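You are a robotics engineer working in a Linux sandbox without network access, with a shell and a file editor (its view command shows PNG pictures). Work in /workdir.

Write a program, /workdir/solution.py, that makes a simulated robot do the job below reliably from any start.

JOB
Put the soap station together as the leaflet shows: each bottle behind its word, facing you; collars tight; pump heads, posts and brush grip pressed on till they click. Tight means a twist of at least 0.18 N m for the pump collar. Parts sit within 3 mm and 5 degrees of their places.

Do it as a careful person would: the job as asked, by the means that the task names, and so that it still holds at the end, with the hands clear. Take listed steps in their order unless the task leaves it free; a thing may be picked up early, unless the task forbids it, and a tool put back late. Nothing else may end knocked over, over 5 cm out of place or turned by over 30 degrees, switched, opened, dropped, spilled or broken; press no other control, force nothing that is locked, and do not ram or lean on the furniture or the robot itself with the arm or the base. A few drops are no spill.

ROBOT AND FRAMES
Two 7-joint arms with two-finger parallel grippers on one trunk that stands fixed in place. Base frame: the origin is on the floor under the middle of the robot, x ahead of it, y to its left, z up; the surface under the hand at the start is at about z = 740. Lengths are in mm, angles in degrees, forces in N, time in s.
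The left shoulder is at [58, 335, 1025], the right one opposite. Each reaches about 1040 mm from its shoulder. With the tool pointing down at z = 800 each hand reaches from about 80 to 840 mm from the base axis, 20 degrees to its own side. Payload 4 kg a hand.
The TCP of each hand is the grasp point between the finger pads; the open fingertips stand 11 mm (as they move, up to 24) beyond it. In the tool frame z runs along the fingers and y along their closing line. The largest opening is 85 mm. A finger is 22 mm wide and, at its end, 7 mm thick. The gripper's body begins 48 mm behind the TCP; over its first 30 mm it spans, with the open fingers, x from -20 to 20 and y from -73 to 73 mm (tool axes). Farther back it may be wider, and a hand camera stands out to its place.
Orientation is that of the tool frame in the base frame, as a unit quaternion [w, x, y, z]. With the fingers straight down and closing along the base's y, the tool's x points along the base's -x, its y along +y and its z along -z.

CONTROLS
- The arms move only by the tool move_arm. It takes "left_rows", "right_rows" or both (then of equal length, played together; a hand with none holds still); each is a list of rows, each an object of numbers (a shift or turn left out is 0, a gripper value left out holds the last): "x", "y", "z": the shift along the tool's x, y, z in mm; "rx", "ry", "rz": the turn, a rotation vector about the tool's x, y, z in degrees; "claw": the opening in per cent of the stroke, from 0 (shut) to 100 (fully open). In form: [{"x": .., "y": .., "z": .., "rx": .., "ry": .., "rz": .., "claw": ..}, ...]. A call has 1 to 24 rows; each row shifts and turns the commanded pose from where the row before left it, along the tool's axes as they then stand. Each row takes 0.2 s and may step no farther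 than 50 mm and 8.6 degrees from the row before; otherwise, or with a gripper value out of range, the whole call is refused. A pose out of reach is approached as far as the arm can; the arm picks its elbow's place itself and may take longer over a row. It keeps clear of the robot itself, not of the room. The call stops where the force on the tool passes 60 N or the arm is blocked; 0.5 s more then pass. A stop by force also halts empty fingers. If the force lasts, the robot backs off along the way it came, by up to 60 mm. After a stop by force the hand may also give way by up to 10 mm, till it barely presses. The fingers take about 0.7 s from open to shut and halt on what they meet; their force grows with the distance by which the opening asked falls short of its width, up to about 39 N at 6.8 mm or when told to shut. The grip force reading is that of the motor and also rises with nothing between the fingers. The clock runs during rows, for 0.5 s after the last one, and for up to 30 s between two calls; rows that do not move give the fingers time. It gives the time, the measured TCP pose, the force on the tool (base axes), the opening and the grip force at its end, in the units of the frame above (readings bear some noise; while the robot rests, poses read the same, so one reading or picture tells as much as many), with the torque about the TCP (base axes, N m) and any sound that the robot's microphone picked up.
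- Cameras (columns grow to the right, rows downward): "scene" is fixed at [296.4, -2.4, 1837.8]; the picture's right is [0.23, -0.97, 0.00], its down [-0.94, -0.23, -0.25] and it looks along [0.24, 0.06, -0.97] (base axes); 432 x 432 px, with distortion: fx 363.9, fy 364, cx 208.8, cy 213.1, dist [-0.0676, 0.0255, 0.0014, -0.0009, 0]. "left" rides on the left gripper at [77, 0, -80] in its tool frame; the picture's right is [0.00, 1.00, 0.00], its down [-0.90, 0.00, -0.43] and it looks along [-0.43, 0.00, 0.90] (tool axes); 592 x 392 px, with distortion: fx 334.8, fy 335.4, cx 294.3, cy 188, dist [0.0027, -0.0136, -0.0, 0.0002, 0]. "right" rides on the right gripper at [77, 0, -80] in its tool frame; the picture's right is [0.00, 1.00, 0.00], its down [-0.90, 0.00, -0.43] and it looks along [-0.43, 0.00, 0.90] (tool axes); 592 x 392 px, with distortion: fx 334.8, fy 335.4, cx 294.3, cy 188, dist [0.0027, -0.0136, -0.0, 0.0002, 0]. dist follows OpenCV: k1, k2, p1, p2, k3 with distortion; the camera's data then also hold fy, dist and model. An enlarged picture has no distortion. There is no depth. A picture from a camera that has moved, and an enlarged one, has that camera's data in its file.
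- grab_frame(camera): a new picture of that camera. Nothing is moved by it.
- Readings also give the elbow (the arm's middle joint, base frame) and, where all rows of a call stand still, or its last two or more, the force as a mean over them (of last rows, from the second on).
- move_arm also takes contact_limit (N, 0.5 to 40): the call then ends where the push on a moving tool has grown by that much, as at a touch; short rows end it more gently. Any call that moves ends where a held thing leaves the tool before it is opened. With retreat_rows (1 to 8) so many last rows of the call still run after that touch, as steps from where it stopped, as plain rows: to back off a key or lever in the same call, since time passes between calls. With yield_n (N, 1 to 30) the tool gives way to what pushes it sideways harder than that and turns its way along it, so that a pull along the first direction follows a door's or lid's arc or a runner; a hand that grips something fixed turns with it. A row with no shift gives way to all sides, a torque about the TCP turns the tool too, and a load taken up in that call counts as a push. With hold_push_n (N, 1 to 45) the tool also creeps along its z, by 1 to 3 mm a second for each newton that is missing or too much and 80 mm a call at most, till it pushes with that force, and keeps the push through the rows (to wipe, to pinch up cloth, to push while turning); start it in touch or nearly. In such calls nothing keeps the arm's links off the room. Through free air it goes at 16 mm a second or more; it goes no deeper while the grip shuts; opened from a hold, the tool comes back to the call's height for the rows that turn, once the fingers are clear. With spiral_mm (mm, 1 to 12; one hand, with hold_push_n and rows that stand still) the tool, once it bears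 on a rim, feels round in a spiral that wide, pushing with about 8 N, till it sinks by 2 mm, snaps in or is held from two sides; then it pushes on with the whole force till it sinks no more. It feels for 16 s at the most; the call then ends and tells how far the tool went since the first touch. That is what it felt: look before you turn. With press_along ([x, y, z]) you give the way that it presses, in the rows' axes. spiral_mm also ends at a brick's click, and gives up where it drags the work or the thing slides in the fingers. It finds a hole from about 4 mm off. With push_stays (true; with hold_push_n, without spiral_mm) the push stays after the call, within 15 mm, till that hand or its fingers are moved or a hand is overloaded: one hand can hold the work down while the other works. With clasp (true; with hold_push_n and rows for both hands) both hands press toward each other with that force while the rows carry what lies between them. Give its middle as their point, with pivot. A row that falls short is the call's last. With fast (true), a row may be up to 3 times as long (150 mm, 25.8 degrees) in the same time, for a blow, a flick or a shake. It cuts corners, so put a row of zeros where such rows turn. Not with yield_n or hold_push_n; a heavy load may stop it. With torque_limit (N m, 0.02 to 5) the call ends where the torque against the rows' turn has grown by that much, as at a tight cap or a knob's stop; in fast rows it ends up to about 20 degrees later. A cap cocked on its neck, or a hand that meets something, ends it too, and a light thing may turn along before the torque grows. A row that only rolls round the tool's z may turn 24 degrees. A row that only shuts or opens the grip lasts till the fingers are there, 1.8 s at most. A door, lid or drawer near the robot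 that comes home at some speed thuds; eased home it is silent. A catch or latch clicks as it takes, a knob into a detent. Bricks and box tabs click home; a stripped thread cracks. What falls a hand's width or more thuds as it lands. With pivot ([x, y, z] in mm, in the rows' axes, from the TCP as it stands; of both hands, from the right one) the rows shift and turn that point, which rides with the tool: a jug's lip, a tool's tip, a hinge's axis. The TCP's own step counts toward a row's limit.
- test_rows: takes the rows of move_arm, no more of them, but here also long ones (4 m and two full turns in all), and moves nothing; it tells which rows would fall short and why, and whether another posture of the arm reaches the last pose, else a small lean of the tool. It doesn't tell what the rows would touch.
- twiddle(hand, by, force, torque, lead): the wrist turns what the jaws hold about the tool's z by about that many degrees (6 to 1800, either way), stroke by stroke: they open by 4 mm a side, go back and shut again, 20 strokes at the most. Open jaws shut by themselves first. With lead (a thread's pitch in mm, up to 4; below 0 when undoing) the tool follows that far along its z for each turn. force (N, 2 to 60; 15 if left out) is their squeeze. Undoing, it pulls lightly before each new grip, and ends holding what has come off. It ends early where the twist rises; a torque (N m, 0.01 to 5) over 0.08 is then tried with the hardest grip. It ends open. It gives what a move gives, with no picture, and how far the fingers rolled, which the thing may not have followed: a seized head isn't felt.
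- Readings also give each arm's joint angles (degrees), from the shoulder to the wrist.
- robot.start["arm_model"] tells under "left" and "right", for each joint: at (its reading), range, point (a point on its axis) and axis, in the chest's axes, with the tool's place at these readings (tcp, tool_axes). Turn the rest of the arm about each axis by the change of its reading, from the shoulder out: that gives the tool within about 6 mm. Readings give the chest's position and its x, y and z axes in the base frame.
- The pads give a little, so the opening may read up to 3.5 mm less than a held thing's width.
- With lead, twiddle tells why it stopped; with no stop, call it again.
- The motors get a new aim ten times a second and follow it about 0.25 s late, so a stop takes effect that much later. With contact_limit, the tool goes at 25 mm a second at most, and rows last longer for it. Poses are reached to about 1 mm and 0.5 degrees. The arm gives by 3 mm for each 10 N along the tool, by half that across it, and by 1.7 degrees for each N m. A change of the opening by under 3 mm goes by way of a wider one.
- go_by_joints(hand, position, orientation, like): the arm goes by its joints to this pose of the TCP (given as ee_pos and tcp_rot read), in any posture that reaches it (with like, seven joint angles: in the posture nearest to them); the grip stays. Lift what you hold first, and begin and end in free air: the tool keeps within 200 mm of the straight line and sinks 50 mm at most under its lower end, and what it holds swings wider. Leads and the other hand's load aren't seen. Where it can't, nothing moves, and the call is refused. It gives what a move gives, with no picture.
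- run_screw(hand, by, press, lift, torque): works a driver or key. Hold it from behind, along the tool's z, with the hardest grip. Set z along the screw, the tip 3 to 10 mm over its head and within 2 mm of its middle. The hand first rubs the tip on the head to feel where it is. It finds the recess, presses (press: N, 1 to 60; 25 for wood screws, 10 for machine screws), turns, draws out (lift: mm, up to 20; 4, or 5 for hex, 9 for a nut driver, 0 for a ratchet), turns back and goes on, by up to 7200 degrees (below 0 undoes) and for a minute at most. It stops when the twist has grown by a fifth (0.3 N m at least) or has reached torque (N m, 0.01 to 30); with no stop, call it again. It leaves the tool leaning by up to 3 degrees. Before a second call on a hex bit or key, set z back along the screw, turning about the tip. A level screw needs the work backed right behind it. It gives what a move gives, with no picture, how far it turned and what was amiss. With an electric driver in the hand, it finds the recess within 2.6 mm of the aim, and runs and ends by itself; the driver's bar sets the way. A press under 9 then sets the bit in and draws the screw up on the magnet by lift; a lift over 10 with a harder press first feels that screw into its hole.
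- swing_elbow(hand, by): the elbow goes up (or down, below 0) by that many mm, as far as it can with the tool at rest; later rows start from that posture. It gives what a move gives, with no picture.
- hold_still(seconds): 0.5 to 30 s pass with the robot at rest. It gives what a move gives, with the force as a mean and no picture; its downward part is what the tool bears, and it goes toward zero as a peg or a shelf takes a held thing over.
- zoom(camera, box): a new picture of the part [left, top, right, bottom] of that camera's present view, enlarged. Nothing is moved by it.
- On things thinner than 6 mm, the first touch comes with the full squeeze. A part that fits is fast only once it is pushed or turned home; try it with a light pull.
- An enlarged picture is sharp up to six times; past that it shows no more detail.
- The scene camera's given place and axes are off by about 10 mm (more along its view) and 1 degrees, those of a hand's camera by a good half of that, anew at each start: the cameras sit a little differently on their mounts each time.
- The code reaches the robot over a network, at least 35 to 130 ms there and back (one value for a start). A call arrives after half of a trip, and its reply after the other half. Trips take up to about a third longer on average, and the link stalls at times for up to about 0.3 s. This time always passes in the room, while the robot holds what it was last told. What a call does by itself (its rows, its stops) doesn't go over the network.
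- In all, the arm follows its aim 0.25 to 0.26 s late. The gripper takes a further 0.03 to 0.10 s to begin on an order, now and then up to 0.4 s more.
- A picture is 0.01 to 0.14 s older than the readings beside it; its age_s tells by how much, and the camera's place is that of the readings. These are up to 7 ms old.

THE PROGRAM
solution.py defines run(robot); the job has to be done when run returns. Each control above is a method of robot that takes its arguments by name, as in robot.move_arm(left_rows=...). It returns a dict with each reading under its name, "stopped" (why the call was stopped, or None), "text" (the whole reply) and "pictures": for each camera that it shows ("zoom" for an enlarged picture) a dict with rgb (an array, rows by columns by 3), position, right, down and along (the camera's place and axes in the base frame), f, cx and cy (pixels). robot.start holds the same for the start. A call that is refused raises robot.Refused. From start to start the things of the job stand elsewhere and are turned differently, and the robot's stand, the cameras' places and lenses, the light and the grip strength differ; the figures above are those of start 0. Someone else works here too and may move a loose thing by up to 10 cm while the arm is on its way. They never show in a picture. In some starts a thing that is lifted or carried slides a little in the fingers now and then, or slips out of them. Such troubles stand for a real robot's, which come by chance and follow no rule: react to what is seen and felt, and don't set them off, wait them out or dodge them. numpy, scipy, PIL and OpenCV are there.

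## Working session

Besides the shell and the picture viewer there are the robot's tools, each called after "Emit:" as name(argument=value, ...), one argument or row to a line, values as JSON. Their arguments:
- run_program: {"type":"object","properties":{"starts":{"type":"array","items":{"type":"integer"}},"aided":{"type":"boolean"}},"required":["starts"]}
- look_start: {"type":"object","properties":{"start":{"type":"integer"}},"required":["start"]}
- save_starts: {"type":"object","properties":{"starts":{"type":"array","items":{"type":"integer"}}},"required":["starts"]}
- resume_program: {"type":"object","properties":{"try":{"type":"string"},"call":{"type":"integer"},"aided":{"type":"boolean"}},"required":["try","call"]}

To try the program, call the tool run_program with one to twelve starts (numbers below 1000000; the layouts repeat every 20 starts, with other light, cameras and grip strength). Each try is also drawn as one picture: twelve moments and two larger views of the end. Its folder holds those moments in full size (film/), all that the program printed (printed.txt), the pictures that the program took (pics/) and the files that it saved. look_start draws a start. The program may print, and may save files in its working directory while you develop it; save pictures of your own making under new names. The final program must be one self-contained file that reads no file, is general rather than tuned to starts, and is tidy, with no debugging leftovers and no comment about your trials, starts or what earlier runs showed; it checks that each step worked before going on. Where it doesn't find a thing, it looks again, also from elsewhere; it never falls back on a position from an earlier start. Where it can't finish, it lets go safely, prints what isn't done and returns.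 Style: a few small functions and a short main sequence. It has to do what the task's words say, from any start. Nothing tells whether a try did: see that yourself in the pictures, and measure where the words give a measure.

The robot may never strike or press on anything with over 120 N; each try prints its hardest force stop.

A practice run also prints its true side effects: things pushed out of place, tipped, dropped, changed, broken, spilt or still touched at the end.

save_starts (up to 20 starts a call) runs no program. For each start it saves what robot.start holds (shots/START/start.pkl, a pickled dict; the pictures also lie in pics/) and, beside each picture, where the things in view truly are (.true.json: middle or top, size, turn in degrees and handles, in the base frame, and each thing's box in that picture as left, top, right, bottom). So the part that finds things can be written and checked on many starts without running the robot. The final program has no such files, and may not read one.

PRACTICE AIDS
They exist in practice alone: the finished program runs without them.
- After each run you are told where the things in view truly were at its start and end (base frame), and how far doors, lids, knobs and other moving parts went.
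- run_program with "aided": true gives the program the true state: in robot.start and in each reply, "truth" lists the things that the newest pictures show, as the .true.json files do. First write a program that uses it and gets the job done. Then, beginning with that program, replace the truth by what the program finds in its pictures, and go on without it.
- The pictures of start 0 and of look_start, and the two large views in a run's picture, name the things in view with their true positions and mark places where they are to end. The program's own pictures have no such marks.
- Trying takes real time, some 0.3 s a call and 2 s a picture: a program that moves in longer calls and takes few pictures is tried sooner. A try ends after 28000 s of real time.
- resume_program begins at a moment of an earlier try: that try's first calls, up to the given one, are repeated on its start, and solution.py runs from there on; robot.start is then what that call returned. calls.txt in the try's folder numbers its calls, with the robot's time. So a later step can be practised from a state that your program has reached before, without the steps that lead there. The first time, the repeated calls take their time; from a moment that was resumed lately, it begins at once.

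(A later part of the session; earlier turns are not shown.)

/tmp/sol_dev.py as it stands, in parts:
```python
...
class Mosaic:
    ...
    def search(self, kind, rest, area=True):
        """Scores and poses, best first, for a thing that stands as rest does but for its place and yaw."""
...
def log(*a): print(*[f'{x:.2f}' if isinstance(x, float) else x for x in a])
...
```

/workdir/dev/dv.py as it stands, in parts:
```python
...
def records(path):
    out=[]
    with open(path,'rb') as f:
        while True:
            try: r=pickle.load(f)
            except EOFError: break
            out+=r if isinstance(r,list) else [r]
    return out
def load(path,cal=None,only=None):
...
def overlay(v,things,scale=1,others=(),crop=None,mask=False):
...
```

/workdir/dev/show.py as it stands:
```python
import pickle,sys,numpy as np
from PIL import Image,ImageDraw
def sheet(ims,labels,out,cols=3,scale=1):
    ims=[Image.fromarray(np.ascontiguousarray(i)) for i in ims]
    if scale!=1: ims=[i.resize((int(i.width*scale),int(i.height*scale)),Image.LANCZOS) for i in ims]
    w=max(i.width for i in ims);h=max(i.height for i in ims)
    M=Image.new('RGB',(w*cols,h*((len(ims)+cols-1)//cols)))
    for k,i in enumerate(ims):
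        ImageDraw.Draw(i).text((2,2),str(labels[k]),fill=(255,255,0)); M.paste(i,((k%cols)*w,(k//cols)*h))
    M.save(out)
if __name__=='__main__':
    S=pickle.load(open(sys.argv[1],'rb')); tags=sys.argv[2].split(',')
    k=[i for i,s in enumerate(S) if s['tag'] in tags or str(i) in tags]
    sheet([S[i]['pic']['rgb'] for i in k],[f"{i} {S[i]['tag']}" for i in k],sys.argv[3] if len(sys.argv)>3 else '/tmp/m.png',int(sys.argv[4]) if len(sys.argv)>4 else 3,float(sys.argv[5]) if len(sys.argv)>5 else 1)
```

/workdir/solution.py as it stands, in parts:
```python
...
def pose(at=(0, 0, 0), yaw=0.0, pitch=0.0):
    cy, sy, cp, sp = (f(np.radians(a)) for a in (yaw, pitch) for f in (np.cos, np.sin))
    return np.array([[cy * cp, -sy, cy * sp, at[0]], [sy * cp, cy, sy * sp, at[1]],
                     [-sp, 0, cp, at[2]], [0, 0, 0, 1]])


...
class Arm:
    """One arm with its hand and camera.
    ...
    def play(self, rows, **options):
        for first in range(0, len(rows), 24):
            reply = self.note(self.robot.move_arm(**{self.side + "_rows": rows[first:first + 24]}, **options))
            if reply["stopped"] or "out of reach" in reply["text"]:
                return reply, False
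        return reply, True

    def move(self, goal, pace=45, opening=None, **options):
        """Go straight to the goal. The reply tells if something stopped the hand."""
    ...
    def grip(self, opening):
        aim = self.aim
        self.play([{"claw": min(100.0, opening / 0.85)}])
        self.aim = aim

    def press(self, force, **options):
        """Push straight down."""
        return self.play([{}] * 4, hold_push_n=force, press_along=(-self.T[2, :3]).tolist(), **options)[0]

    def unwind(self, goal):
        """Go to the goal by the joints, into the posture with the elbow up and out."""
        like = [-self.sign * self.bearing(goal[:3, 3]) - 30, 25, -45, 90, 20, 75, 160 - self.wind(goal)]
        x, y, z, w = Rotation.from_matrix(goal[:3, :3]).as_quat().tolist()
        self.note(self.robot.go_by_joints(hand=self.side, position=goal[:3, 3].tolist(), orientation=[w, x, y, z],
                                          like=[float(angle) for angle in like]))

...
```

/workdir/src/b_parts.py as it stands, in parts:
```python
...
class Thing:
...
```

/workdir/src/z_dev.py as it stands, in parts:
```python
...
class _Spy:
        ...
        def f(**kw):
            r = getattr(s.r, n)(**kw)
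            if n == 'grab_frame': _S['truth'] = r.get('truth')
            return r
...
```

```bash
cd /workdir && cat > dev/lg.sh <<'EOF'
#!/bin/bash
# brief log: lg.sh run [from_t] [to_t] [pattern to drop]
awk -v a=${2:-0} -v b=${3:-99999} '$1>=a && $1<=b' /workdir/runs/$1/log.txt | grep -v "^ *[0-9]* *[lr] \[.*\] *$\|  move \| picture \|every row is in reach${4:+\\|$4}" | sed -E 's/^ +//; s/ +/ /g; s/\[ /[/g; s/np.float64//g; s/F \[.* w ([0-9.-]+) j \[[^]]*\]/w \1/; s/; the commanded pose now lies[^]]*//; s/the force on the tool changed by as much as was asked/TOUCH/' | cut -c1-${W:-200}
EOF
chmod +x dev/lg.sh; dev/lg.sh 011_start40 0 260
```

```text
4 base [(0.38), (0.22), (0.22)]
34 base [(0.36), (0.24), (0.17)]
34 calibrate left [83.8 83.8 84. ] [5.9 3. 9.6 -0.1 -0.4 0.1] [624.1 30.5 740. 0. 0. -90. ]
72 base [(0.55), (0.29), (0.25)]
72 calibrate right [80.7 81. 80.7] [2.3 -3.8 -0.5 -0.3 -0.2 0.5] [622.1 31.3 740. -0. -0. -90. ]
72 found BASE [0.66, 0.31, 0.3] [624. 30. 740. -0. -0. -90.]
72 found TEAL [0.62, 0.1, 0.08] [464. 220. 740. 0. 0. 11.4]
72 found WHITE [0.64, 0.12, 0.11] [576. 336. 740. 0. 0. 11.4]
72 found GRATE [0.67, 0.36, 0.3] [508. -422. 740. 0. 0. 67.4]
72 found RAIL [0.83, 0.41, 0.33] [412. -362. 740. 0. 0. 81.9]
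72 found BRUSH [0.46, 0.16, 0.1] [408. 52. 740. 0. 0. 0.]
72 found GRIP [0.73, 0.13, 0.12] [736. 64. 740. 0. 0. 0.]
72 found COLLAR [0.88, 0.82, 0.2] [574. 224. 740. 0. 0. 0.]
72 found COLLAR [0.82, 0.2, 0.19] [640. 432. 740. 0. 0. 0.]
72 found HEAD [0.43, 0.43, 0.14] [412. -164. 740. 0. 0. 81.]
72 found HEAD [0.43, 0.13, 0.12] [426. 362. 740. 0. 0. 0.]
72 found DIVIDER [0.66, 0.39, 0.37] [600. -186. 752. 0. 0. 86.8]
72 found INSERT [0.48, 0.46, 0.11] [688. 266. 750. 0. 0. 0.]
72 found INSERT [0.46, 0.11, 0.08] [680. 326. 750. 0. 0. 0.]
72 found POST [0.54, 0.5, 0.12] [592. -300. 752. 0. 0. 0.]
72 found POST [0.5, 0.12, 0.1] [596. -246. 752. 0. 0. 0.]
72 leaflet 812.00
72 FIT survey BASE 0.67 [623.5 30.8 764. ] yaw -90.2 tilt 0.0 | off [0.5 0.8 0. ] true yaw -90.00 tilt 0
72 FIT survey TEAL 0.60 [463.7 220.1 795. ] yaw 9.6 tilt 0.0 | off [0.7 0.1 0. ] true yaw -170.00 tilt 0
72 FIT survey WHITE 0.86 [575.1 335.4 795. ] yaw 14.6 tilt 0.0 | off [1.1 0.4 0. ] true yaw 15.00 tilt 0
72 FIT survey GRATE 0.80 [508.6 -421.9 754. ] yaw 66.7 tilt 0.0 | off [-1.4 1.1 0. ] true yaw -113.00 tilt 0
72 FIT survey RAIL 0.91 [411.9 -362.1 746. ] yaw 82.0 tilt 0.0 | off [-1.1 0.9 0. ] true yaw 82.00 tilt 0
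72 FIT survey BRUSH 0.68 [406.8 51.9 762. ] yaw -2.3 tilt 0.0 | off [-1.2 0.9 0. ] true yaw 24.00 tilt 0
72 FIT survey GRIP 0.68 [736. 64.4 756. ] yaw -5.9 tilt 0.0 | off [0. 1.4 0. ] true yaw 121.00 tilt 0
72 FIT survey COLLAR 0.70 [574. 224.4 749. ] yaw -4.6 tilt 0.0 | off [1. 1.4 0. ] true yaw 167.00 tilt 0
72 FIT survey COLLAR 0.79 [640. 431.9 749. ] yaw 0.0 tilt 0.0 | off [1. 0.9 0. ] true yaw -13.00 tilt 0
72 FIT survey HEAD 0.80 [427.4 -165. 749.5] yaw 78.5 tilt 0.0 | off [-1.6 1. 0.5] true yaw 79.00 tilt 0
72 FIT survey HEAD 0.88 [426.4 346.6 749.5] yaw -4.3 tilt 0.0 | off [0.4 0.6 0.5] true yaw -5.00 tilt 0
72 FIT survey DIVIDER 0.75 [601.5 -187. 783. ] yaw 85.9 tilt 0.0 | off [0.5 1. 0. ] true yaw -94.00 tilt 0
72 FIT survey INSERT 0.74 [687.9 265.7 810. ] yaw -3.8 tilt 0.0 | off [0.9 0.7 0. ] true yaw 97.00 tilt 0
72 FIT survey INSERT 0.82 [680.6 325.3 810. ] yaw -1.6 tilt 0.0 | off [0.6 0.3 0. ] true yaw 97.00 tilt 0
72 FIT survey POST 0.85 [592.5 -299.9 811. ] yaw 0.8 tilt 0.0 | off [-0.5 1.1 0. ] true yaw 86.00 tilt 0
72 FIT survey POST 0.76 [596.3 -246.9 811. ] yaw -1.5 tilt 0.0 | off [-0.7 1.1 0. ] true yaw 86.00 tilt 0
72 word TEAL [1. 0.5 85.3 nan]
72 word WHITE [21.1 nan 0.2 0.1]
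72 STEP sponge grate
72 PLAN GRATE right 1.20 tilt 15.00 winds 192.50 215.15 cramp 0.02 0.85
110 FIT refit GRATE 0.07 [508. -422.7 754. ] yaw 66.5 tilt 0.0 | off [13. 54.3 0. ] true yaw -114.00 tilt 0
110 LOST GRATE
120 FIT again 0.57 GRATE 0.75 [493.4 -475.7 754. ] yaw 66.0 tilt 0.0 | off [-1.6 1.3 0. ] true yaw -114.00 tilt 0
120 PLAN GRATE right 1.21 tilt 15.00 winds 186.13 215.15 cramp 0.02 0.85
125 FIT refit GRATE 0.69 [493.3 -475.5 754. ] yaw 66.1 tilt 0.0 | off [-1.7 1.5 0. ] true yaw -114.00 tilt 0
130 FIT hand GRATE 0.69 [493.4 -476.3 753.9] yaw 66.2 tilt 1.2 | off [-1.6 0.7 -0.1] true yaw -114.00 tilt 0
130 in hand against the model [1. 0.1 0.1 -0.1 -0.9 0.1]
138 FIT hand GRATE 0.68 [612.2 46.8 802.8] yaw 90.0 tilt 0.6 | off [-0.8 0.8 -0.2] true yaw -90.00 tilt 1
138 in hand against the model [1. 0.2 0. -0.2 -0.9 -0.1]
138 slide [0. 0.1 -0. -0.1 0. -0.1]
138 FIT refit BASE 0.75 [621.9 30.6 764. ] yaw -90.1 tilt 0.0 | off [-1.1 0.6 0. ] true yaw -90.00 tilt 0
142 touch 0.36
142 pressed [0.4 -0.2 0.4]
144 FIT seated GRATE 0.78 [610. 47.4 765.6] yaw 89.9 tilt 0.7 | off [-1. 1.4 -0.4] true yaw -90.00 tilt 0
144 off its seat [0.7 -0.9 -0.4 0.7 -0. 0. ]
144 STEP sponge divider
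144 PLAN DIVIDER right 1.34 tilt 30.00 winds 199.69 218.32 cramp 0.26 0.03
149 FIT refit DIVIDER 0.82 [601.1 -187.4 783. ] yaw 85.8 tilt 0.0 | off [0.1 0.6 0. ] true yaw -94.00 tilt 0
153 FIT hand DIVIDER 0.94 [600.2 -187.3 781.7] yaw 86.0 tilt 0.6 | off [-1.8 0.7 -1.3] true yaw -94.00 tilt 0
153 in hand against the model [-0.9 -0. 1. 0. -0.8 0. ]
160 FIT hand DIVIDER 0.93 [608. 89.2 818. ] yaw 89.7 tilt 0.9 | off [-1. 1.2 -2. ] true yaw -90.00 tilt 0
160 in hand against the model [-1.1 -0. 1.5 -0. -1. 0. ]
160 slide [-0.2 0. 0.5 -0. -0.2 -0. ]
160 FIT refit BASE 0.84 [621.9 30.7 764. ] yaw -90.0 tilt 0.0 | off [-1.1 0.7 0. ] true yaw -90.00 tilt 0
163 touch 0.01
163 pressed [1.9 0.5 0. ]
166 FIT seated DIVIDER 0.95 [610.2 91.2 782. ] yaw 89.8 tilt 0.5 | off [-0.8 1.2 -1. ] true yaw -90.00 tilt 0
166 off its seat [0.3 -1. -1. 0.4 0.3 -0.2]
166 STEP brush head
166 test left 9 left hand would fall short: row 3, 4, 5, 6, 7, 8 (row 3: the arm would meet the other arm; short by 170.0 mm and 5.0 degrees; no clear posture reaches the last pose from here; it does 
166 test left 9 left hand would fall short: row 3, 4, 5, 6, 7, 8 (row 3: the arm would meet the other arm; short by 162.0 mm and 11.0 degrees; no clear posture reaches the last pose from here; it does
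166 test left 9 left hand would fall short: row 3, 4, 5, 6, 7, 8 (row 3: the arm would meet the other arm; short by 168.0 mm and 2.0 degrees; no clear posture reaches the last pose from here; it does 
166 test left 9 left hand would fall short: row 3, 4, 5, 6, 7, 8 (row 3: the arm would meet the other arm; short by 162.0 mm and 9.0 degrees; no clear posture reaches the last pose from here; it does 
166 test left 9 left hand would fall short: row 3, 4, 5, 6, 7, 8 (row 3: the arm would meet the other arm; short by 119.0 mm and 14.0 degrees; no clear posture reaches the last pose from here; it does
166 test left 9 left hand would fall short: row 3, 4, 5, 6, 7, 8 (row 3: the arm would meet the other arm; short by 168.0 mm and 2.0 degrees; no clear posture reaches the last pose from here; it does 
166 test left 9 left hand would fall short: row 3, 4, 5, 6, 7, 8 (row 3: the arm would meet the other arm; short by 170.0 mm and 5.0 degrees; no clear posture reaches the last pose from here; it does 
166 test left 9 left hand would fall short: row 3, 4, 5, 6, 7, 8 (row 3: the arm would meet the other arm; short by 162.0 mm and 11.0 degrees; no clear posture reaches the last pose from here; it does
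166 test left 9 left hand would fall short: row 3, 4, 5, 6, 7, 8 (row 3: the arm would meet the other arm; short by 162.0 mm and 16.0 degrees; no clear posture reaches the last pose from here; it does
166 test left 9 left hand would fall short: row 3, 4, 5, 6, 7, 8 (row 3: the arm would meet the other arm; short by 162.0 mm and 9.0 degrees; no clear posture reaches the last pose from here; it does 
166 test left 9 left hand would fall short: row 3, 4, 5, 6, 7, 8 (row 3: the arm would meet the other arm; short by 170.0 mm and 5.0 degrees; no clear posture reaches the last pose from here; it does 
166 test left 9 left hand would fall short: row 3, 4, 5, 6, 7, 8 (row 3: the arm would meet the other arm; short by 119.0 mm and 14.0 degrees; no clear posture reaches the last pose from here; it does
166 PLAN BRUSH right 0.18 tilt -0.00 winds 110.34 197.60 cramp 0.02 0.02
178 FIT refit BRUSH 0.72 [407.3 51.1 762. ] yaw -2.2 tilt 0.0 | off [-0.7 0.1 0. ] true yaw 24.00 tilt 0
183 FIT hand BRUSH 0.66 [407.8 49.8 761.2] yaw -2.1 tilt 1.3 | off [-0.2 -1.2 -0.8] true yaw 24.00 tilt 0
183 in hand against the model [-1. -0.1 0.8 -0.2 -1.4 0. ]
190 FIT hand BRUSH 0.73 [430.6 69.4 779.1] yaw -89.8 tilt 1.3 | off [-2.4 -0.6 -0.9] true yaw -64.00 tilt 0
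190 in hand against the model [-1.6 -0. 1.3 -0.2 -1.2 -0. ]
190 slide [-0.5 0.1 0.5 -0. 0.2 -0.1]
195 FIT refit BRUSH 0.73 [430. 70.4 762. ] yaw -90.0 tilt 0.0 | off [-2. 0.4 0. ] true yaw -64.00 tilt 0
195 test left 9 left hand would fall short: row 3, 4, 5, 6, 7, 8 (row 3: the arm would meet the other arm; short by 142.0 mm and 6.0 degrees; another posture of the arm reaches the last pose)
195 test left 9 left hand would fall short: row 3, 4, 5, 6, 7, 8 (row 3: the arm would meet the other arm; short by 148.0 mm and 0.0 degrees; another posture of the arm reaches the last pose)
195 test left 9 left hand would fall short: row 3, 4, 5, 6, 7, 8 (row 3: the arm would meet the other arm; short by 141.0 mm and 12.0 degrees; another posture of the arm reaches the last pose)
195 test left 9 left hand would fall short: row 3, 4, 5, 6, 7, 8 (row 3: the arm would meet the other arm; short by 148.0 mm and 6.0 degrees; another posture of the arm reaches the last pose)
195 test left 9 left hand would fall short: row 3, 4, 5, 6, 7, 8 (row 3: the arm would meet the other arm; short by 148.0 mm and 0.0 degrees; another posture of the arm reaches the last pose)
195 test left 9 left hand would fall short: row 3, 4, 5, 6, 7, 8 (row 3: the arm would meet the other arm; short by 139.0 mm and 12.0 degrees; another posture of the arm reaches the last pose)
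195 test left 9 left hand would fall short: row 3, 4, 5, 6, 7, 8 (row 3: the arm would meet the other arm; short by 148.0 mm and 6.0 degrees; another posture of the arm reaches the last pose)
195 test left 9 left hand would fall short: row 3, 4, 5, 6, 7, 8 (row 3: the arm would meet the other arm; short by 141.0 mm and 12.0 degrees; another posture of the arm reaches the last pose)
195 test left 9 left hand would fall short: row 3, 4, 5, 6, 7, 8 (row 3: the arm would meet the other arm; short by 142.0 mm and 6.0 degrees; another posture of the arm reaches the last pose)
195 test left 9 left hand would fall short: row 3, 4, 5, 6, 7, 8 (row 3: the arm would meet the other arm; short by 142.0 mm and 6.0 degrees; another posture of the arm reaches the last pose)
195 test left 9 left hand would fall short: row 3, 4, 5, 6, 7, 8 (row 3: the arm would meet the other arm; short by 142.0 mm and 18.0 degrees; another posture of the arm reaches the last pose)
195 test left 9 left hand would fall short: row 3, 4, 5, 6, 7, 8 (row 3: the arm would meet the other arm; short by 125.0 mm and 16.0 degrees; another posture of the arm reaches the last pose)
195 PLAN BRUSH right 0.04 tilt -0.00 winds 177.62 177.60 cramp 0.02 0.02
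205 FIT refit BRUSH 0.74 [430. 70.1 762. ] yaw -90.0 tilt 0.0 | off [-2. 0.1 0. ] true yaw -64.00 tilt 0
210 FIT hand BRUSH 0.72 [429.1 70. 761.4] yaw -90.2 tilt 0.8 | off [-1.9 -1. -0.6] true yaw -64.00 tilt 0
210 in hand against the model [-0.6 -0. 0.3 0. -1. 0. ]
214 FIT hand BRUSH 0.69 [428.3 69.3 781.4] yaw -90.2 tilt 0.9 | off [-2.7 -0.7 -0.6] true yaw -64.00 tilt 0
214 in hand against the model [-0.6 0. 0.4 0. -1.1 -0. ]
214 slide [-0. 0. 0. 0. -0. -0.]
219 FIT refit BRUSH 0.79 [429.7 71.2 762. ] yaw -90.2 tilt 0.0 | off [-1.3 0.2 0. ] true yaw -64.00 tilt 0
219 test left 9 left hand would fall short: row 3, 4, 5, 6, 7, 8 (row 3: the arm would meet the other arm; short by 139.0 mm and 6.0 degrees; another posture of the arm reaches the last pose)
219 test left 9 left hand would fall short: row 3, 4, 5, 6, 7, 8 (row 3: the arm would meet the other arm; short by 144.0 mm and 0.0 degrees; another posture of the arm reaches the last pose)
219 test left 9 left hand would fall short: row 3, 4, 5, 6, 7, 8 (row 3: the arm would meet the other arm; short by 138.0 mm and 12.0 degrees; another posture of the arm reaches the last pose)
219 test left 9 left hand would fall short: row 3, 4, 5, 6, 7, 8 (row 3: the arm would meet the other arm; short by 145.0 mm and 6.0 degrees; another posture of the arm reaches the last pose)
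219 test left 9 left hand would fall short: row 3, 4, 5, 6, 7, 8 (row 3: the arm would meet the other arm; short by 144.0 mm and 0.0 degrees; another posture of the arm reaches the last pose)
219 test left 9 left hand would fall short: row 3, 4, 5, 6, 7, 8 (row 3: the arm would meet the other arm; short by 138.0 mm and 12.0 degrees; another posture of the arm reaches the last pose)
219 test left 9 left hand would fall short: row 3, 4, 5, 6, 7, 8 (row 3: the arm would meet the other arm; short by 145.0 mm and 6.0 degrees; another posture of the arm reaches the last pose)
219 test left 9 left hand would fall short: row 3, 4, 5, 6, 7, 8 (row 3: the arm would meet the other arm; short by 138.0 mm and 12.0 degrees; another posture of the arm reaches the last pose)
219 test left 9 left hand would fall short: row 3, 4, 5, 6, 7, 8 (row 3: the arm would meet the other arm; short by 139.0 mm and 6.0 degrees; another posture of the arm reaches the last pose)
219 test left 9 left hand would fall short: row 3, 4, 5, 6, 7, 8 (row 3: the arm would meet the other arm; short by 139.0 mm and 6.0 degrees; another posture of the arm reaches the last pose)
219 test left 9 left hand would fall short: row 3, 4, 5, 6, 7, 8 (row 3: the arm would meet the other arm; short by 140.0 mm and 18.0 degrees; another posture of the arm reaches the last pose)
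219 test left 9 left hand would fall short: row 3, 4, 5, 6, 7, 8 (row 3: the arm would meet the other arm; short by 117.0 mm and 15.0 degrees; another posture of the arm reaches the last pose)
219 PLAN BRUSH right 0.04 tilt -0.00 winds 177.87 177.60 cramp 0.02 0.02
229 FIT refit BRUSH 0.76 [429.9 71.3 762. ] yaw -90.2 tilt 0.0 | off [-1.1 0.3 0. ] true yaw -64.00 tilt 0
234 FIT hand BRUSH 0.71 [429.7 70.2 761.4] yaw -90.1 tilt 1.0 | off [-2.3 -0.8 -0.6] true yaw -65.00 tilt 0
234 in hand against the model [-0.9 -0.1 0.4 -0. -0.7 -0. ]
239 FIT hand BRUSH 0.71 [429.7 69. 782.1] yaw -89.9 tilt 0.5 | off [-2.3 -1. -0.9] true yaw -65.00 tilt 1
239 in hand against the model [-1.1 -0. 0.5 -0. -0.7 -0. ]
239 slide [-0.1 0. 0.1 0. 0. 0. ]
244 FIT refit BRUSH 0.80 [430.7 69.7 762. ] yaw -90.0 tilt 0.0 | off [-1.3 -0.3 0. ] true yaw -65.00 tilt 0
244 test left 9 left hand would fall short: row 3, 4, 5, 6, 7, 8 (row 3: the arm would meet the other arm; short by 141.0 mm and 6.0 degrees; another posture of the arm reaches the last pose)
244 test left 9 left hand would fall short: row 3, 4, 5, 6, 7, 8 (row 3: the arm would meet the other arm; short by 148.0 mm and 0.0 degrees; another posture of the arm reaches the last pose)
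244 test left 9 left hand would fall short: row 3, 4, 5, 6, 7, 8 (row 3: the arm would meet the other arm; short by 141.0 mm and 12.0 degrees; another posture of the arm reaches the last pose)
244 test left 9 left hand would fall short: row 3, 4, 5, 6, 7, 8 (row 3: the arm would meet the other arm; short by 148.0 mm and 6.0 degrees; another posture of the arm reaches the last pose)
244 test left 9 left hand would fall short: row 3, 4, 5, 6, 7, 8 (row 3: the arm would meet the other arm; short by 148.0 mm and 0.0 degrees; another posture of the arm reaches the last pose)
244 test left 9 left hand would fall short: row 3, 4, 5, 6, 7, 8 (row 3: the arm would meet the other arm; short by 139.0 mm and 12.0 degrees; another posture of the arm reaches the last pose)
244 test left 9 left hand would fall short: row 3, 4, 5, 6, 7, 8 (row 3: the arm would meet the other arm; short by 148.0 mm and 6.0 degrees; another posture of the arm reaches the last pose)
244 test left 9 left hand would fall short: row 3, 4, 5, 6, 7, 8 (row 3: the arm would meet the other arm; short by 141.0 mm and 12.0 degrees; another posture of the arm reaches the last pose)
244 test left 9 left hand would fall short: row 3, 4, 5, 6, 7, 8 (row 3: the arm would meet the other arm; short by 141.0 mm and 6.0 degrees; another posture of the arm reaches the last pose)
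244 test left 9 left hand would fall short: row 3, 4, 5, 6, 7, 8 (row 3: the arm would meet the other arm; short by 141.0 mm and 6.0 degrees; another posture of the arm reaches the last pose)
244 test left 9 left hand would fall short: row 3, 4, 5, 6, 7, 8 (row 3: the arm would meet the other arm; short by 142.0 mm and 18.0 degrees; another posture of the arm reaches the last pose)
244 test left 9 left hand would fall short: row 3, 4, 5, 6, 7, 8 (row 3: the arm would meet the other arm; short by 124.0 mm and 16.0 degrees; another posture of the arm reaches the last pose)
244 PLAN BRUSH right 0.04 tilt -0.00 winds 177.49 177.60 cramp 0.02 0.02
251 FIT refit BRUSH 0.81 [430.4 69.4 762. ] yaw -90.0 tilt 0.0 | off [-1.6 -0.6 0. ] true yaw -65.00 tilt 0
256 FIT hand BRUSH 0.71 [429.5 69. 761. ] yaw -90.1 tilt 1.0 | off [-2.5 -1. -1. ] true yaw -65.00 tilt 0
256 in hand against the model [-0.5 -0. 0.5 0.1 -0.8 0. ]
260 FIT hand BRUSH 0.69 [428.2 70.1 782.1] yaw -90.0 tilt 1.1 | off [-1.8 -0.9 -0.9] true yaw -65.00 tilt 0
260 in hand against the model [-0.7 0. 0.7 0.1 -1. 0. ]
260 slide [-0.1 0.1 0.2 0. -0.2 -0. ]
```

```bash
cd /workdir && sed -i 's/| picture \\|every row is in reach/| picture \\|every row is in reach\\|meet the other arm/' dev/lg.sh && W=150 dev/lg.sh 011_start44 0 440 "found\|survey\|against the model\|FIT hand\|FIT refit.* 0\.[6-9]" | cut -c1-170
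```

```text
5 base [(0.38), (0.17), (0.15)]
33 base [(0.29), (0.17), (0.14)]
33 calibrate left [81.8 82. 82.1] [-4.9 6.3 1.6 0.3 0. -0.3] [532. -63.6 740. 0. 0. 91.2]
68 base [(0.4), (0.23), (0.2)]
68 calibrate right [82.3 82.3 82.4] [1.3 0.5 -6.1 -0.3 -0.3 0.5] [532.8 -62.3 740. 0. 0. 91.1]
68 leaflet 714.00
68 word TEAL [1. 0.4 nan 75.5]
68 word WHITE [0.6 nan nan 18.9]
68 turn 2.28 [-20. -20. 0.]
68 PLAN HEAD right 0.19 tilt -0.00 winds 238.32 246.30 cramp 0.03 0.04
114 slide [0.1 0. 0.3 0. -1. 0. ]
119 PLAN HEAD right 0.16 tilt -0.00 winds 184.29 191.28 cramp 0.02 0.02
135 slide [-0.1 0. 0.2 -0. -0. 0.3]
140 PLAN BASE right 0.05 tilt -0.00 winds 210.21 209.50 cramp 0.02 0.02
155 test right 8 right hand would fall short: row 4, 5, 6, 7 (row 4: joint 7 at its end (1 is at the shoulder); short by 6.0 mm and 26.0 degrees; anot
155 PLAN BASE right 0.82 tilt -0.00 winds 209.29 26.76 cramp 0.02 0.02
158 FIT refit BASE 0.13 [510.2 -85.1 764. ] yaw 91.0 tilt 0.0 | off [-57.8 10.9 -1. ] true yaw 90.00 tilt 1
158 LOST BASE
168 FIT again 0.38 BASE 0.82 [564.9 -95.1 764. ] yaw 90.6 tilt 0.0 | off [-0.1 -0.1 0. ] true yaw 91.00 tilt 0
168 PLAN BASE right 0.82 tilt -0.00 winds 206.33 26.76 cramp 0.02 0.02
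191 STEP sponge grate
191 PLAN GRATE right 1.01 tilt -0.00 winds 124.25 210.92 cramp 0.02 0.85
211 slide [0.6 0. -0.7 -0. -0.9 -0. ]
215 touch 0.09
215 pressed [0.7 -0.1 0.1]
217 FIT seated GRATE 0.77 [499.4 -67.4 765.3] yaw 89.8 tilt 0.8 | off [-0.6 0.6 -0.7] true yaw 90.00 tilt 0
217 off its seat [-0.1 -0.3 -0.7 0.8 0.1 -0.1]
217 STEP sponge divider
217 PLAN DIVIDER right 1.36 tilt 30.00 winds 176.48 215.59 cramp 0.25 0.03
232 slide [-0.6 -0. 1.5 0. -0.1 -0.1]
236 touch 0.15
236 pressed [0.1 -0.2 0.1]
238 FIT seated DIVIDER 0.95 [498.7 -24.1 782.6] yaw 90.0 tilt 0.7 | off [0.7 -0.1 -0.4] true yaw -90.00 tilt 0
238 off its seat [-1.4 -0. -0.4 -0.3 0.7 0.1]
238 STEP brush head
238 PLAN BRUSH right 0.32 tilt -0.00 winds 121.46 128.79 cramp 0.02 0.19
259 slide [1.9 -0. -3.1 0.1 1.8 0. ]
259 FIT refit BASE 0.59 [512.2 -83.7 764. ] yaw -89.9 tilt 0.0 | off [0.2 0.3 0. ] true yaw -90.00 tilt 0
262 touch 2.47
280 pressed [4.4 1.5 2.3]
282 FIT seated BRUSH 0.39 [500.3 21.7 774.7] yaw 10.1 tilt 1.6 | off [-2.7 0.7 0.7] true yaw 170.00 tilt 0
282 off its seat [0.8 0.4 0.7 1. 1.2 0. ]
282 STEP brush grip
282 PLAN GRIP right 0.27 tilt -0.00 winds 139.35 148.62 cramp 0.02 0.12
290 FIT refit GRIP 0.48 [379.2 -348.9 756. ] yaw -2.1 tilt 0.0 | off [1.2 1.1 0. ] true yaw 74.00 tilt 0
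302 slide [-1.7 0. 1.2 0. 1.4 0. ]
305 touch 0.23
306 pressed [1.4 1.3 -1.7]
309 FIT seated GRIP 0.92 [503. 20.8 800.3] yaw 30.1 tilt 1.0 | off [0. -1.2 -1.7] true yaw 104.00 tilt 0
309 off its seat [0.1 0.4 -0.7 0.8 -0.6 -0. ]
309 STEP HANDS bottle
309 PLAN WHITE left 0.45 tilt 15.00 winds 124.75 152.79 cramp 0.02 0.02
346 slide [0. -0. -0.1 -0.1 0.1 -0.3]
351 PLAN WHITE left 0.33 tilt 15.00 winds 193.19 177.16 cramp 0.02 0.02
367 slide [0.1 -0. -0.2 -0. 0.2 0.2]
371 touch -0.06
371 pressed [0.3 -0.2 -0.1]
373 FIT seated WHITE 0.76 [499.4 -136.2 808.3] yaw -90.9 tilt 0.2 | off [0.4 -0.2 1.3] true yaw -91.00 tilt 0
373 off its seat [0.7 -0.1 1.3 -0.2 0.1 -0.3]
373 STEP DISHES bottle
373 PLAN TEAL left 0.13 tilt -0.00 winds 176.11 123.23 cramp 0.02 0.02
393 slide [0.3 -0.1 -0.4 -0.2 0. -0.1]
398 PLAN TEAL left 0.05 tilt -0.00 winds 163.11 163.23 cramp 0.02 0.02
414 slide [0. -0.2 -0. -0.2 -0.1 -0.3]
419 PLAN TEAL left 0.05 tilt -0.00 winds 163.21 163.23 cramp 0.02 0.02
434 slide [-0.2 -0.3 0.1 -0.2 -0. -0.1]
439 PLAN TEAL left 0.05 tilt -0.00 winds 163.46 163.23 cramp 0.02 0.02
```

```bash
cd /workdir && cat > dev/lg.py <<'EOF'
#!/usr/bin/env python3
# brief log: lg.py run [from] [to] [drop-regex] ; env V=1 shows moves too
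import sys,re,os,glob
run=glob.glob(f'/workdir/runs/*{sys.argv[1]}')[-1] if not os.path.isdir(sys.argv[1]) else sys.argv[1]
a=float(sys.argv[2]) if len(sys.argv)>2 else 0; b=float(sys.argv[3]) if len(sys.argv)>3 else 1e9; drop=sys.argv[4] if len(sys.argv)>4 else None
V=os.environ.get('V'); K=os.environ.get('K')
for l in open(run+'/log.txt'):
    try: t=float(l.split()[0])
    except: continue
    if not a<=t<=b: continue
    l=re.sub(r' +',' ',l.strip()).replace('[ ','[').replace('np.float64','')
    l=re.sub(r'; the commanded pose now lies[^\'"]*','',l).replace('the force on the tool changed by as much as was asked','TOUCH')
    l=re.sub(r'stopped in row \d+ \(\w+ hand\): ','',l)
    if not V:
        if re.match(r'\d+ (move|picture) ',l) or 'every row is in reach' in l: continue
        if re.match(r'\d+ [lr] \[',l):
            if "['" not in l and '["' not in l: continue
            l=re.sub(r' j \[[^\]]*\]','',l)
            if re.search(r"\[['\"]TOUCH['\"]\]$",l): continue
    if drop and re.search(drop,l): continue
    if K and not re.search(K,l): continue
    print(l[:int(os.environ.get('W',190))])
EOF
chmod +x dev/lg.py; rm dev/lg.sh; V=1 W=330 dev/lg.py 011_start44 255 310 "test"; cat > /tmp/a.py <<'EOF'
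import sys; sys.path.insert(0,'/workdir/dev')
from dv import *
def fits(run,sel,scale=2,crop=420,cols=4):
    path=glob.glob(f'/workdir/runs/*{run}')[-1]+'/snaps.pk'
    R=records(path); P=[r for r in R if 'pic' in r]; F=[r for r in R if 'fit' in r and sel(r,P[r['n']]['t'])]
    V,arms=load(path,'run',{f['n'] for f in F})
    ims=[overlay(V[f['n']],[Thing(getattr(sol_dev,f['kind']),f['T'])],scale,crop=crop) for f in F]
    sheet(ims,[f"{P[f['n']]['t']:.0f} #{f['n']} {f['fit']} {f['kind']} {f['share']:.2f}" for f in F],'/tmp/m.png',cols)
if __name__=='__main__':
    a,b=float(sys.argv[2]),float(sys.argv[3]); import re
    fits(sys.argv[1],lambda r,t:a<=t<=b and re.search(sys.argv[4] if len(sys.argv)>4 else '',r['fit']+' '+r['kind']),*[float(x) if '.' in x else int(x) for x in sys.argv[5:]])
EOF
cp /tmp/a.py dev/fits.py; python dev/fits.py 011_start44 240 310 "BRUSH|GRIP" 2 400 5
```

```text
255 r [364.1 -224.5 926.8] F [0.1 -0.8 -0.9] w 49.70 j [-28 21 -60 118 22 54 34]
255 move [363.4 -226.2 927. ] err [1.8 0.3 0.2 -0.1 -0.1 0.1]
258 r [499.7 20.3 927.5] F [-0.2 -1.3 0.1] w 49.70 j [16 48 -49 71 35 76 27]
258 move [498.9 22.3 927. ] err [-2.1 0.8 -0.5 -0.2 0.1 0.1]
259 r [498.6 23.6 813.4] F [0.1 -0.9 0.1] w 49.70 j [16 56 -45 78 41 62 22]
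259 move [498.9 22.3 814. ] err [1.2 -0.3 0.6 -0.1 0.1 0.1]
259 picture 43
259 FIT hand BRUSH 0.62 [498.7 24.8 799.3] yaw 9.8 tilt 0.8 | off [0.7 0.8 2.3] true yaw 166.00 tilt 0
259 in hand against the model [1.3 0. -2.7 0. 0.7 0. ]
259 slide [1.9 -0. -3.1 0.1 1.8 0. ]
259 FIT refit BASE 0.59 [512.2 -83.7 764. ] yaw -89.9 tilt 0.0 | off [0.2 0.3 0. ] true yaw -90.00 tilt 0
261 r [498.9 20.9 805.8] F [-0.3 0.2 0. ] w 49.70 j [18 57 -44 77 42 64 22]
261 move [499.1 19.7 805. ] err [1.2 -0.3 -0.9 0.1 -0.1 0.2]
262 r [499.3 20.3 790.4] F [-0.2 -0.4 -0.1] w 49.70 j [18 58 -43 78 42 62 22] ["TOUCH's line, as far along as the tool got"]
262 move [499.1 19.7 785. ] err [0.5 0.1 -5.5 -0. 0.1 0.2]
262 touch 2.47
280 r [503.5 20.8 790.2] F [-0.6 3.8 7.2] w 49.70 j [18 58 -42 78 42 61 26] ['the right tool went since the first touch: [4.1, 0.3, -0.1]']
280 pressed [4.4 1.5 2.3]
281 r [503.3 20.8 790.2] F [0.3 0.2 0.6] w 59.70 j [18 58 -42 78 42 61 26]
282 r [502.8 18.4 825.6] F [-0.1 0.4 0.3] w 59.70 j [16 55 -44 78 40 63 28]
282 move [503.3 22.6 830.6] err [-4.2 -0.8 5. 0.1 -0.4 -0.1]
282 picture 44
282 FIT seated BRUSH 0.39 [500.3 21.7 774.7] yaw 10.1 tilt 1.6 | off [-2.7 0.7 0.7] true yaw 170.00 tilt 0
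282 off its seat [0.8 0.4 0.7 1. 1.2 0. ]
282 STEP brush grip
282 PLAN GRIP right 0.27 tilt -0.00 winds 139.35 148.62 cramp 0.02 0.12
286 r [503.5 20.2 905.8] F [-0.5 -0.3 0.8] w 52.00 j [16 49 -46 72 35 73 32]
286 move [503.4 22.8 910.3] err [-2.6 -0. 4.4 0.2 -0.3 -0.2]
289 r [378.7 -355.1 909.5] F [-0.3 0.7 1. ] w 52.00 j [-39 18 -42 119 16 49 24]
289 move [378.7 -349.3 910.3] err [-3.5 4.6 0.7 0.1 -0.7 -0.1]
290 r [378.3 -353.5 803.8] F [0.6 1.3 1. ] w 52.00 j [-26 31 -29 128 32 30 10]
290 move [378.7 -349.3 806.5] err [-2.8 3.1 2.7 0.1 -0.9 -0.2]
290 picture 45
290 FIT refit GRIP 0.48 [379.2 -348.9 756. ] yaw -2.1 tilt 0.0 | off [1.2 1.1 0. ] true yaw 74.00 tilt 0
292 r [380.2 -353.6 798.3] F [-0.6 0.2 -0.5] w 52.00 j [-25 32 -28 128 33 28 9]
292 move [379.2 -348.9 800.5] err [-2.1 4.3 2.1 0. -0.8 -0.2]
293 r [380.4 -350.9 770.5] F [-0.2 -0.5 0.1] w 52.00 j [-21 35 -23 129 37 22 5]
293 move [379.2 -348.9 772.5] err [-0.2 2.3 1.9 0.1 -0.2 -0.2]
294 r [380.4 -350.9 770.8] F [-1.1 0.3 -0.5] w 35.20 j [-21 35 -23 129 37 22 5]
294 picture 46
294 FIT hand GRIP 0.76 [379.3 -351.9 754.5] yaw -1.9 tilt 3.6 | off [0.3 0.1 -1.5] true yaw 73.00 tilt 1
294 in hand against the model [-0.3 0.1 1.1 -0.1 -3.4 -0. ]
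296 r [378.7 -352.3 919.7] F [0.6 0.7 0.3] w 35.20 j [-40 16 -44 119 15 50 26]
296 move [379.4 -350.1 918.9] err [-1.9 1.3 -0.9 -0.1 -0. -0.1]
300 r [499.2 21.7 917.6] F [0.2 -0.4 -0.2] w 35.20 j [18 47 -43 71 32 73 10]
300 move [499.7 21.8 918.9] err [-0.3 -0.4 1.2 -0.2 0.1 0. ]
302 r [500.6 21.2 839.8] F [-0.5 -0.3 -0.4] w 35.20 j [18 52 -41 77 36 64 7]
302 move [499.7 21.8 840.9] err [-0.3 1. 1. -0.1 0.1 0. ]
302 picture 47
302 FIT hand GRIP 0.76 [500.5 19.1 823.1] yaw 30.1 tilt 1.9 | off [0.5 -1.9 -1.9] true yaw 104.00 tilt 1
302 in hand against the model [-2. 0.2 2.3 -0. -2. -0. ]
302 slide [-1.7 0. 1.2 0. 1.4 0. ]
302 FIT refit BRUSH 0.85 [503.1 20.7 774. ] yaw 10.1 tilt 0.0 | off [0.1 -0.3 0. ] true yaw 170.00 tilt 0
303 r [504.7 20.5 834.9] F [0.4 0.3 0.1] w 35.20 j [19 54 -40 75 36 66 7]
303 move [503.6 22. 836. ] err [-1. 1.6 1.2 -0.2 0. 0.2]
305 r [502.9 22.2 817.3] F [-1.7 0.8 0.4] w 35.20 j [19 55 -40 76 36 63 6] ['heard: snap', "TOUCH's line, as far along as the tool got"]
305 move [503.6 22. 814. ] err [-0.2 -0.7 -3.2 -0.1 0.1 0. ]
305 touch 0.23
306 r [504.8 23.2 815.4] F [-5.4 -4.9 22.2] w 35.20 j [19 55 -39 76 37 63 6]
306 pressed [1.4 1.3 -1.7]
308 r [504.6 23.2 814.6] F [-0.4 0. 0.2] w 45.90 j [19 55 -39 76 36 62 6]
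309 r [502.8 19.4 835.8] F [0.1 0.8 0. ] w 45.90 j [18 53 -40 77 35 63 7]
309 move [504.3 21.8 849.8] err [-2.9 -0.6 14. 0.2 -0.5 -0.2]
309 picture 48
309 FIT seated GRIP 0.92 [503. 20.8 800.3] yaw 30.1 tilt 1.0 | off [0. -1.2 -1.7] true yaw 104.00 tilt 0
309 off its seat [0.1 0.4 -0.7 0.8 -0.6 -0. ]
309 STEP HANDS bottle
309 PLAN WHITE left 0.45 tilt 15.00 winds 124.75 152.79 cramp 0.02 0.02
```

View /tmp/m.png

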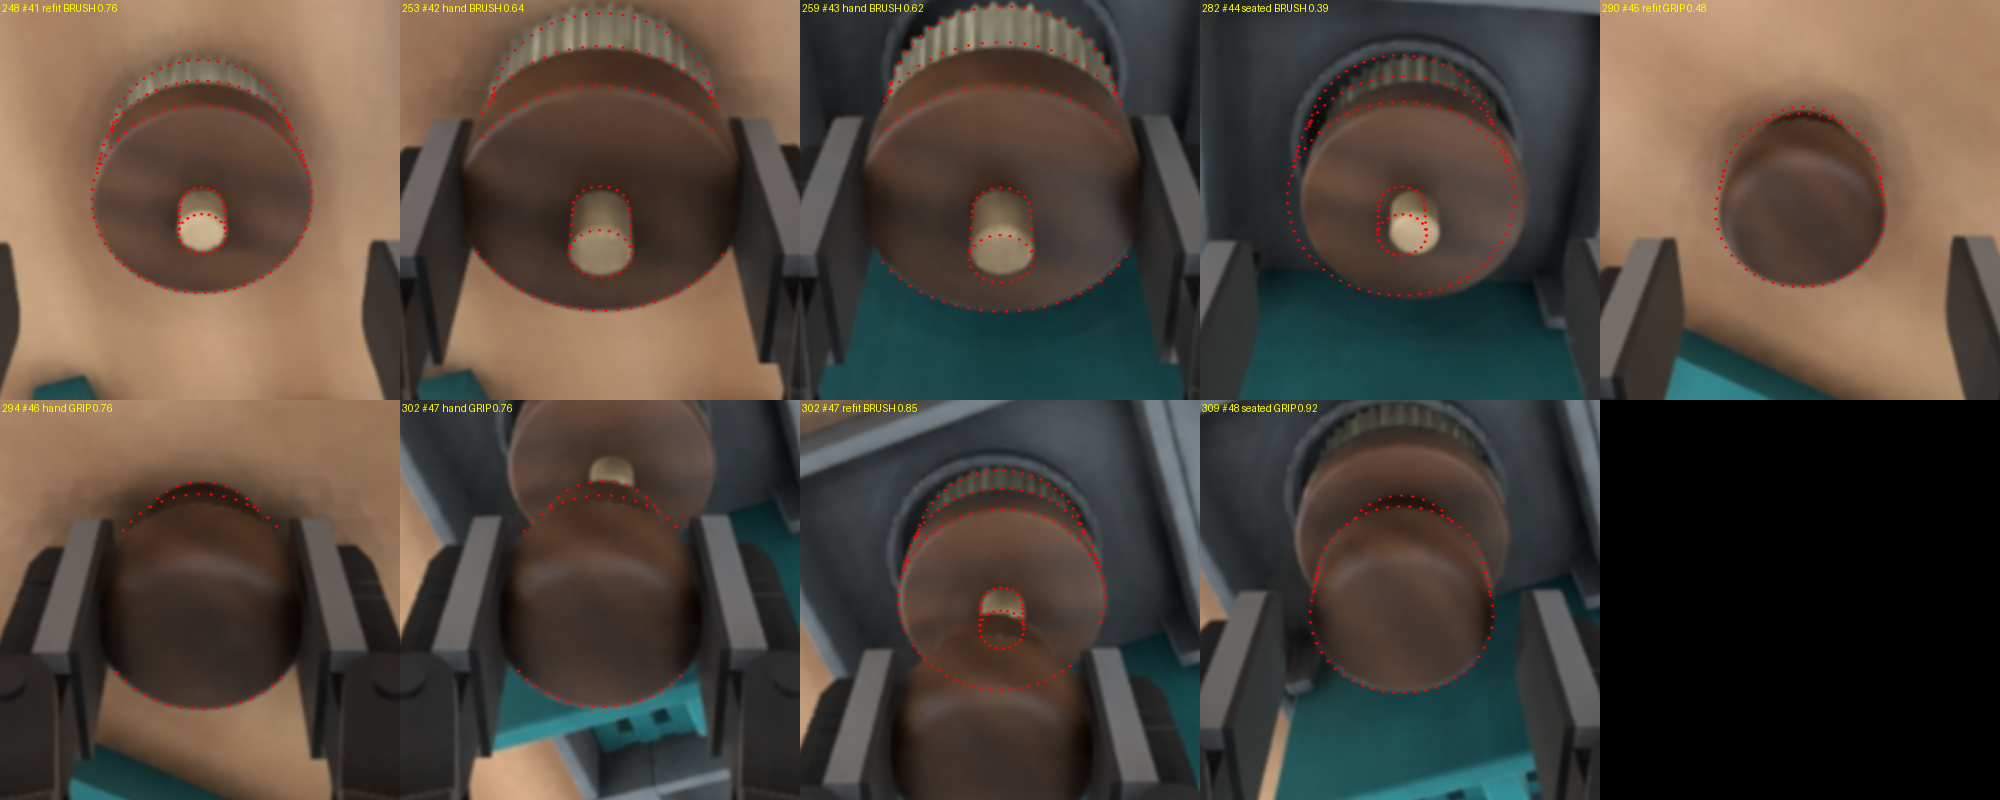

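```bash
cd /workdir && cat src/[a-h]_*.py > solution.py && cat >> solution.py <<'EOF'


def run(robot):
    arm = Arm(robot, "left"); at = np.array([573., 223, 766])
    arm.unwind(pose(at + (0, 0, 200), 60, 180))
    def go(dz, **k): return arm.move(pose(at + (0, 0, dz), 60, 180), **k)
    go(40, opening=50); go(0, pace=8)
    for case in "abcd":
        log("CASE", case); arm.grip(0)
        r = arm.press(25)
        if case == "a": print(r["text"]); arm.play([{}] * 2); arm.play([{}] * 2)
        if case == "b": arm.play([{}] * 3, yield_n=1); arm.play([{}] * 2)
        if case == "c": arm.play([{"z": -7}]); arm.play([{}] * 2)
        arm.grip(50); 
        if case == "d": arm.play([{"z": -1}])
        arm.play([{"z": -15}] * 2); go(0, pace=8); go(0, pace=8)
EOF
cat src/z_dev.py >> solution.py
```

```text
(no output)
```

Emit:
run_program(
  starts=[0],
  aided=true,
)

```text
start 0: the program ran to its end; ended at 45 s after 34 calls; force stops 0; side effects: none; picture: runs/012_start0/film.png
truly, at the start (base frame, mm): soap station base middle [623.0, 30.0, 764.0], turned -90.0 degrees; white soap bottle middle [574.0, 335.0, 795.0], turned 15.0 degrees; pump insert middle [680.0, 325.0, 810.0], turned 97.0 degrees; teal soap bottle middle [463.0, 220.0, 795.0], turned -170.0 degrees; pump insert middle [687.0, 265.0, 810.0], turned 97.0 degrees; sponge divider middle [601.0, -188.0, 783.0], turned -94.0 degrees; sponge grate middle [510.0, -423.0, 754.0], turned -113.0 degrees; brush head middle [408.0, 51.0, 762.0], turned 24.0 degrees; cloth rail middle [413.0, -363.0, 746.0], turned 82.0 degrees; pump collar middle [639.0, 431.0, 749.0], turned -13.0 degrees; pump head middle [429.0, -166.0, 749.0], turned 79.0 degrees; rail post middle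 [597.0, -248.0, 811.0], turned 86.0 degrees; pump collar middle [573.0, 223.0, 749.0], turned 167.0 degrees; pump head middle [426.0, 346.0, 749.0], turned -5.0 degrees; rail post middle [593.0, -301.0, 811.0], turned 86.0 degrees; brush grip middle [736.0, 63.0, 756.0], turned 121.0 degrees
truly, at the end (base frame, mm): soap station base middle [623.0, 30.0, 764.0], turned -90.0 degrees; white soap bottle middle [574.0, 335.0, 795.0], turned 15.0 degrees; pump insert middle [680.0, 325.0, 810.0], turned 97.0 degrees; teal soap bottle middle [463.0, 220.0, 795.0], turned -170.0 degrees; pump insert middle [687.0, 265.0, 810.0], turned 97.0 degrees; sponge divider middle [601.0, -188.0, 783.0], turned -94.0 degrees; sponge grate middle [510.0, -423.0, 754.0], turned -113.0 degrees; brush head middle [408.0, 51.0, 762.0], turned 24.0 degrees; cloth rail middle [413.0, -363.0, 746.0], turned 82.0 degrees; pump collar middle [639.0, 431.0, 749.0], turned -13.0 degrees; pump head middle [429.0, -166.0, 749.0], turned 79.0 degrees; rail post middle [597.0, -248.0, 811.0], turned 86.0 degrees; pump collar middle [573.0, 222.0, 749.0], turned 169.0 degrees; pump head middle [426.0, 346.0, 749.0], turned -5.0 degrees; rail post middle [593.0, -301.0, 811.0], turned 86.0 degrees; brush grip middle [736.0, 63.0, 756.0], turned 121.0 degrees
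t: 10.3
left_ee_pos: [574.1, 223.7, 763.2]
left_tcp_rot: [0.002, -0.501, 0.865, 0.0]
left_force: [-7.5, 1.1, 21.0]
left_mean force: [-5.85, 1.77, 16.8]
left_ft_torque: [0.06, 0.22, -0.07]
left_grip_width: 34.1
left_grip_force: 38.7
left_joint angles: [-2.9, 51.4, -24.9, 88.9, 27.6, 45.8, 86.5]
left_elbow: [386.9, 352.0, 1291.9]
right_ee_pos: [509.5, -187.7, 1012.5]
right_tcp_rot: [0.001, 0.0, 1.0, 0.0]
right_force: [0.2, -0.2, 0.4]
right_mean force: [-0.15, -0.22, 0.1]
right_ft_torque: [0.0, 0.03, 0.0]
right_grip_width: 85.1
right_grip_force: 0.2
right_joint angles: [-12.5, 32.1, -50.3, 81.2, 24.7, 78.1, 141.4]
right_elbow: [271.8, -386.0, 1381.5]
left joints allow a turn about the tool's z of: [110.0, -330.0]
chest position: [-0.6, 0.0, 1024.7]
chest axes: [[1.0, 0.0, 0.0006], [0.0, 1.0, 0.0001], [-0.0006, -0.0001, 1.0]]
```

```bash
cd /workdir && V=1 dev/lg.py 012_start0 0 999 " move " | sed 's/ j \[[^]]*\]//'
```

```text
0 l [474.1 266. 1010.6] F [0.1 0.1 -0.3] w 85.30
4 l [572.4 222.8 966.1] F [0.1 -0.4 0.9] w 85.30
6 l [574.6 223.2 805.6] F [0.3 -0.4 0.3] w 50.50
8 l [573.2 223.6 765.4] F [-0.6 -0.3 0.9] w 50.50
8 CASE a
9 l [574.1 223.7 765.9] F [-0.1 -0.1 -0.4] w 34.10
10 l [574.1 223.7 763.2] F [-7.5 1.1 21. ] w 34.10
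11 l [574.1 223.7 763.2] F [-7.1 2.7 21.7] w 34.10
12 l [574.2 223.6 763.2] F [-6.7 2. 21.7] w 34.10
14 l [574.2 223.6 763.3] F [-0.3 0.1 0.9] w 49.80
15 l [573.4 223.5 781.1] F [-0.2 0.5 -0.6] w 49.80
16 l [573.5 222.4 765.9] F [-1.1 -0.6 1.1] w 49.80
17 l [573.4 223.6 765.4] F [-0.2 0.2 0.5] w 49.80
17 CASE b
18 l [573.6 223.5 765.7] F [-0.4 0.6 0. ] w 33.90
20 l [574. 223.4 763.1] F [-6.9 2. 21.3] w 33.90
21 l [571.3 224.1 763.2] F [0.9 -0.8 1.4] w 33.90
22 l [570.9 224.1 763.1] F [0.8 0.4 2.4] w 33.90
23 l [570.3 224.5 761.9] F [0. -0.3 0.5] w 50.10
24 l [570.6 224.4 792.2] F [0. -0.6 -0.2] w 50.10
25 l [573. 223.2 766.1] F [-0.7 0.6 0. ] w 50.10
26 l [573. 223.2 766.4] F [-0.9 -0.1 -0.9] w 50.10
26 CASE c
28 l [573.1 223.2 766.5] F [0.3 0.8 0. ] w 34.20
29 l [573.2 223.2 763.1] F [-5.6 2.3 20.3] w 34.20
30 l [573.1 223.2 763.1] F [-2.4 2.6 9.6] w 34.20
31 l [573.1 223.2 763.1] F [-2.4 1.2 9.3] w 34.20
32 l [572.9 223.2 763.1] F [0.1 0.8 -0.4] w 49.80
34 l [572.7 223.6 787.8] F [-0.3 -0.7 -0.4] w 49.80
35 l [573.5 221.9 765.4] F [0.6 0.3 0.6] w 49.80
36 l [573.3 223.2 766.7] F [0.1 1.1 0. ] w 49.80
36 CASE d
37 l [573.3 223.1 766.6] F [-0.1 -0.5 0.6] w 34.10
38 l [573.6 223.1 763.2] F [-5.7 2. 20.2] w 34.10
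40 l [573.6 223.2 763.3] F [0.1 0.5 -0.3] w 50.30
41 l [574.9 223. 760.6] F [-2. 1.4 14.3] w 50.80
42 l [573.3 222.5 783.2] F [0.2 0.3 -0.1] w 49.80
44 l [572.3 224. 764.7] F [-0.6 -0.1 -0.1] w 49.60
45 l [572.8 222.7 765.5] F [-0.4 -0.2 0.7] w 50.40
45 cpu 0.12
```

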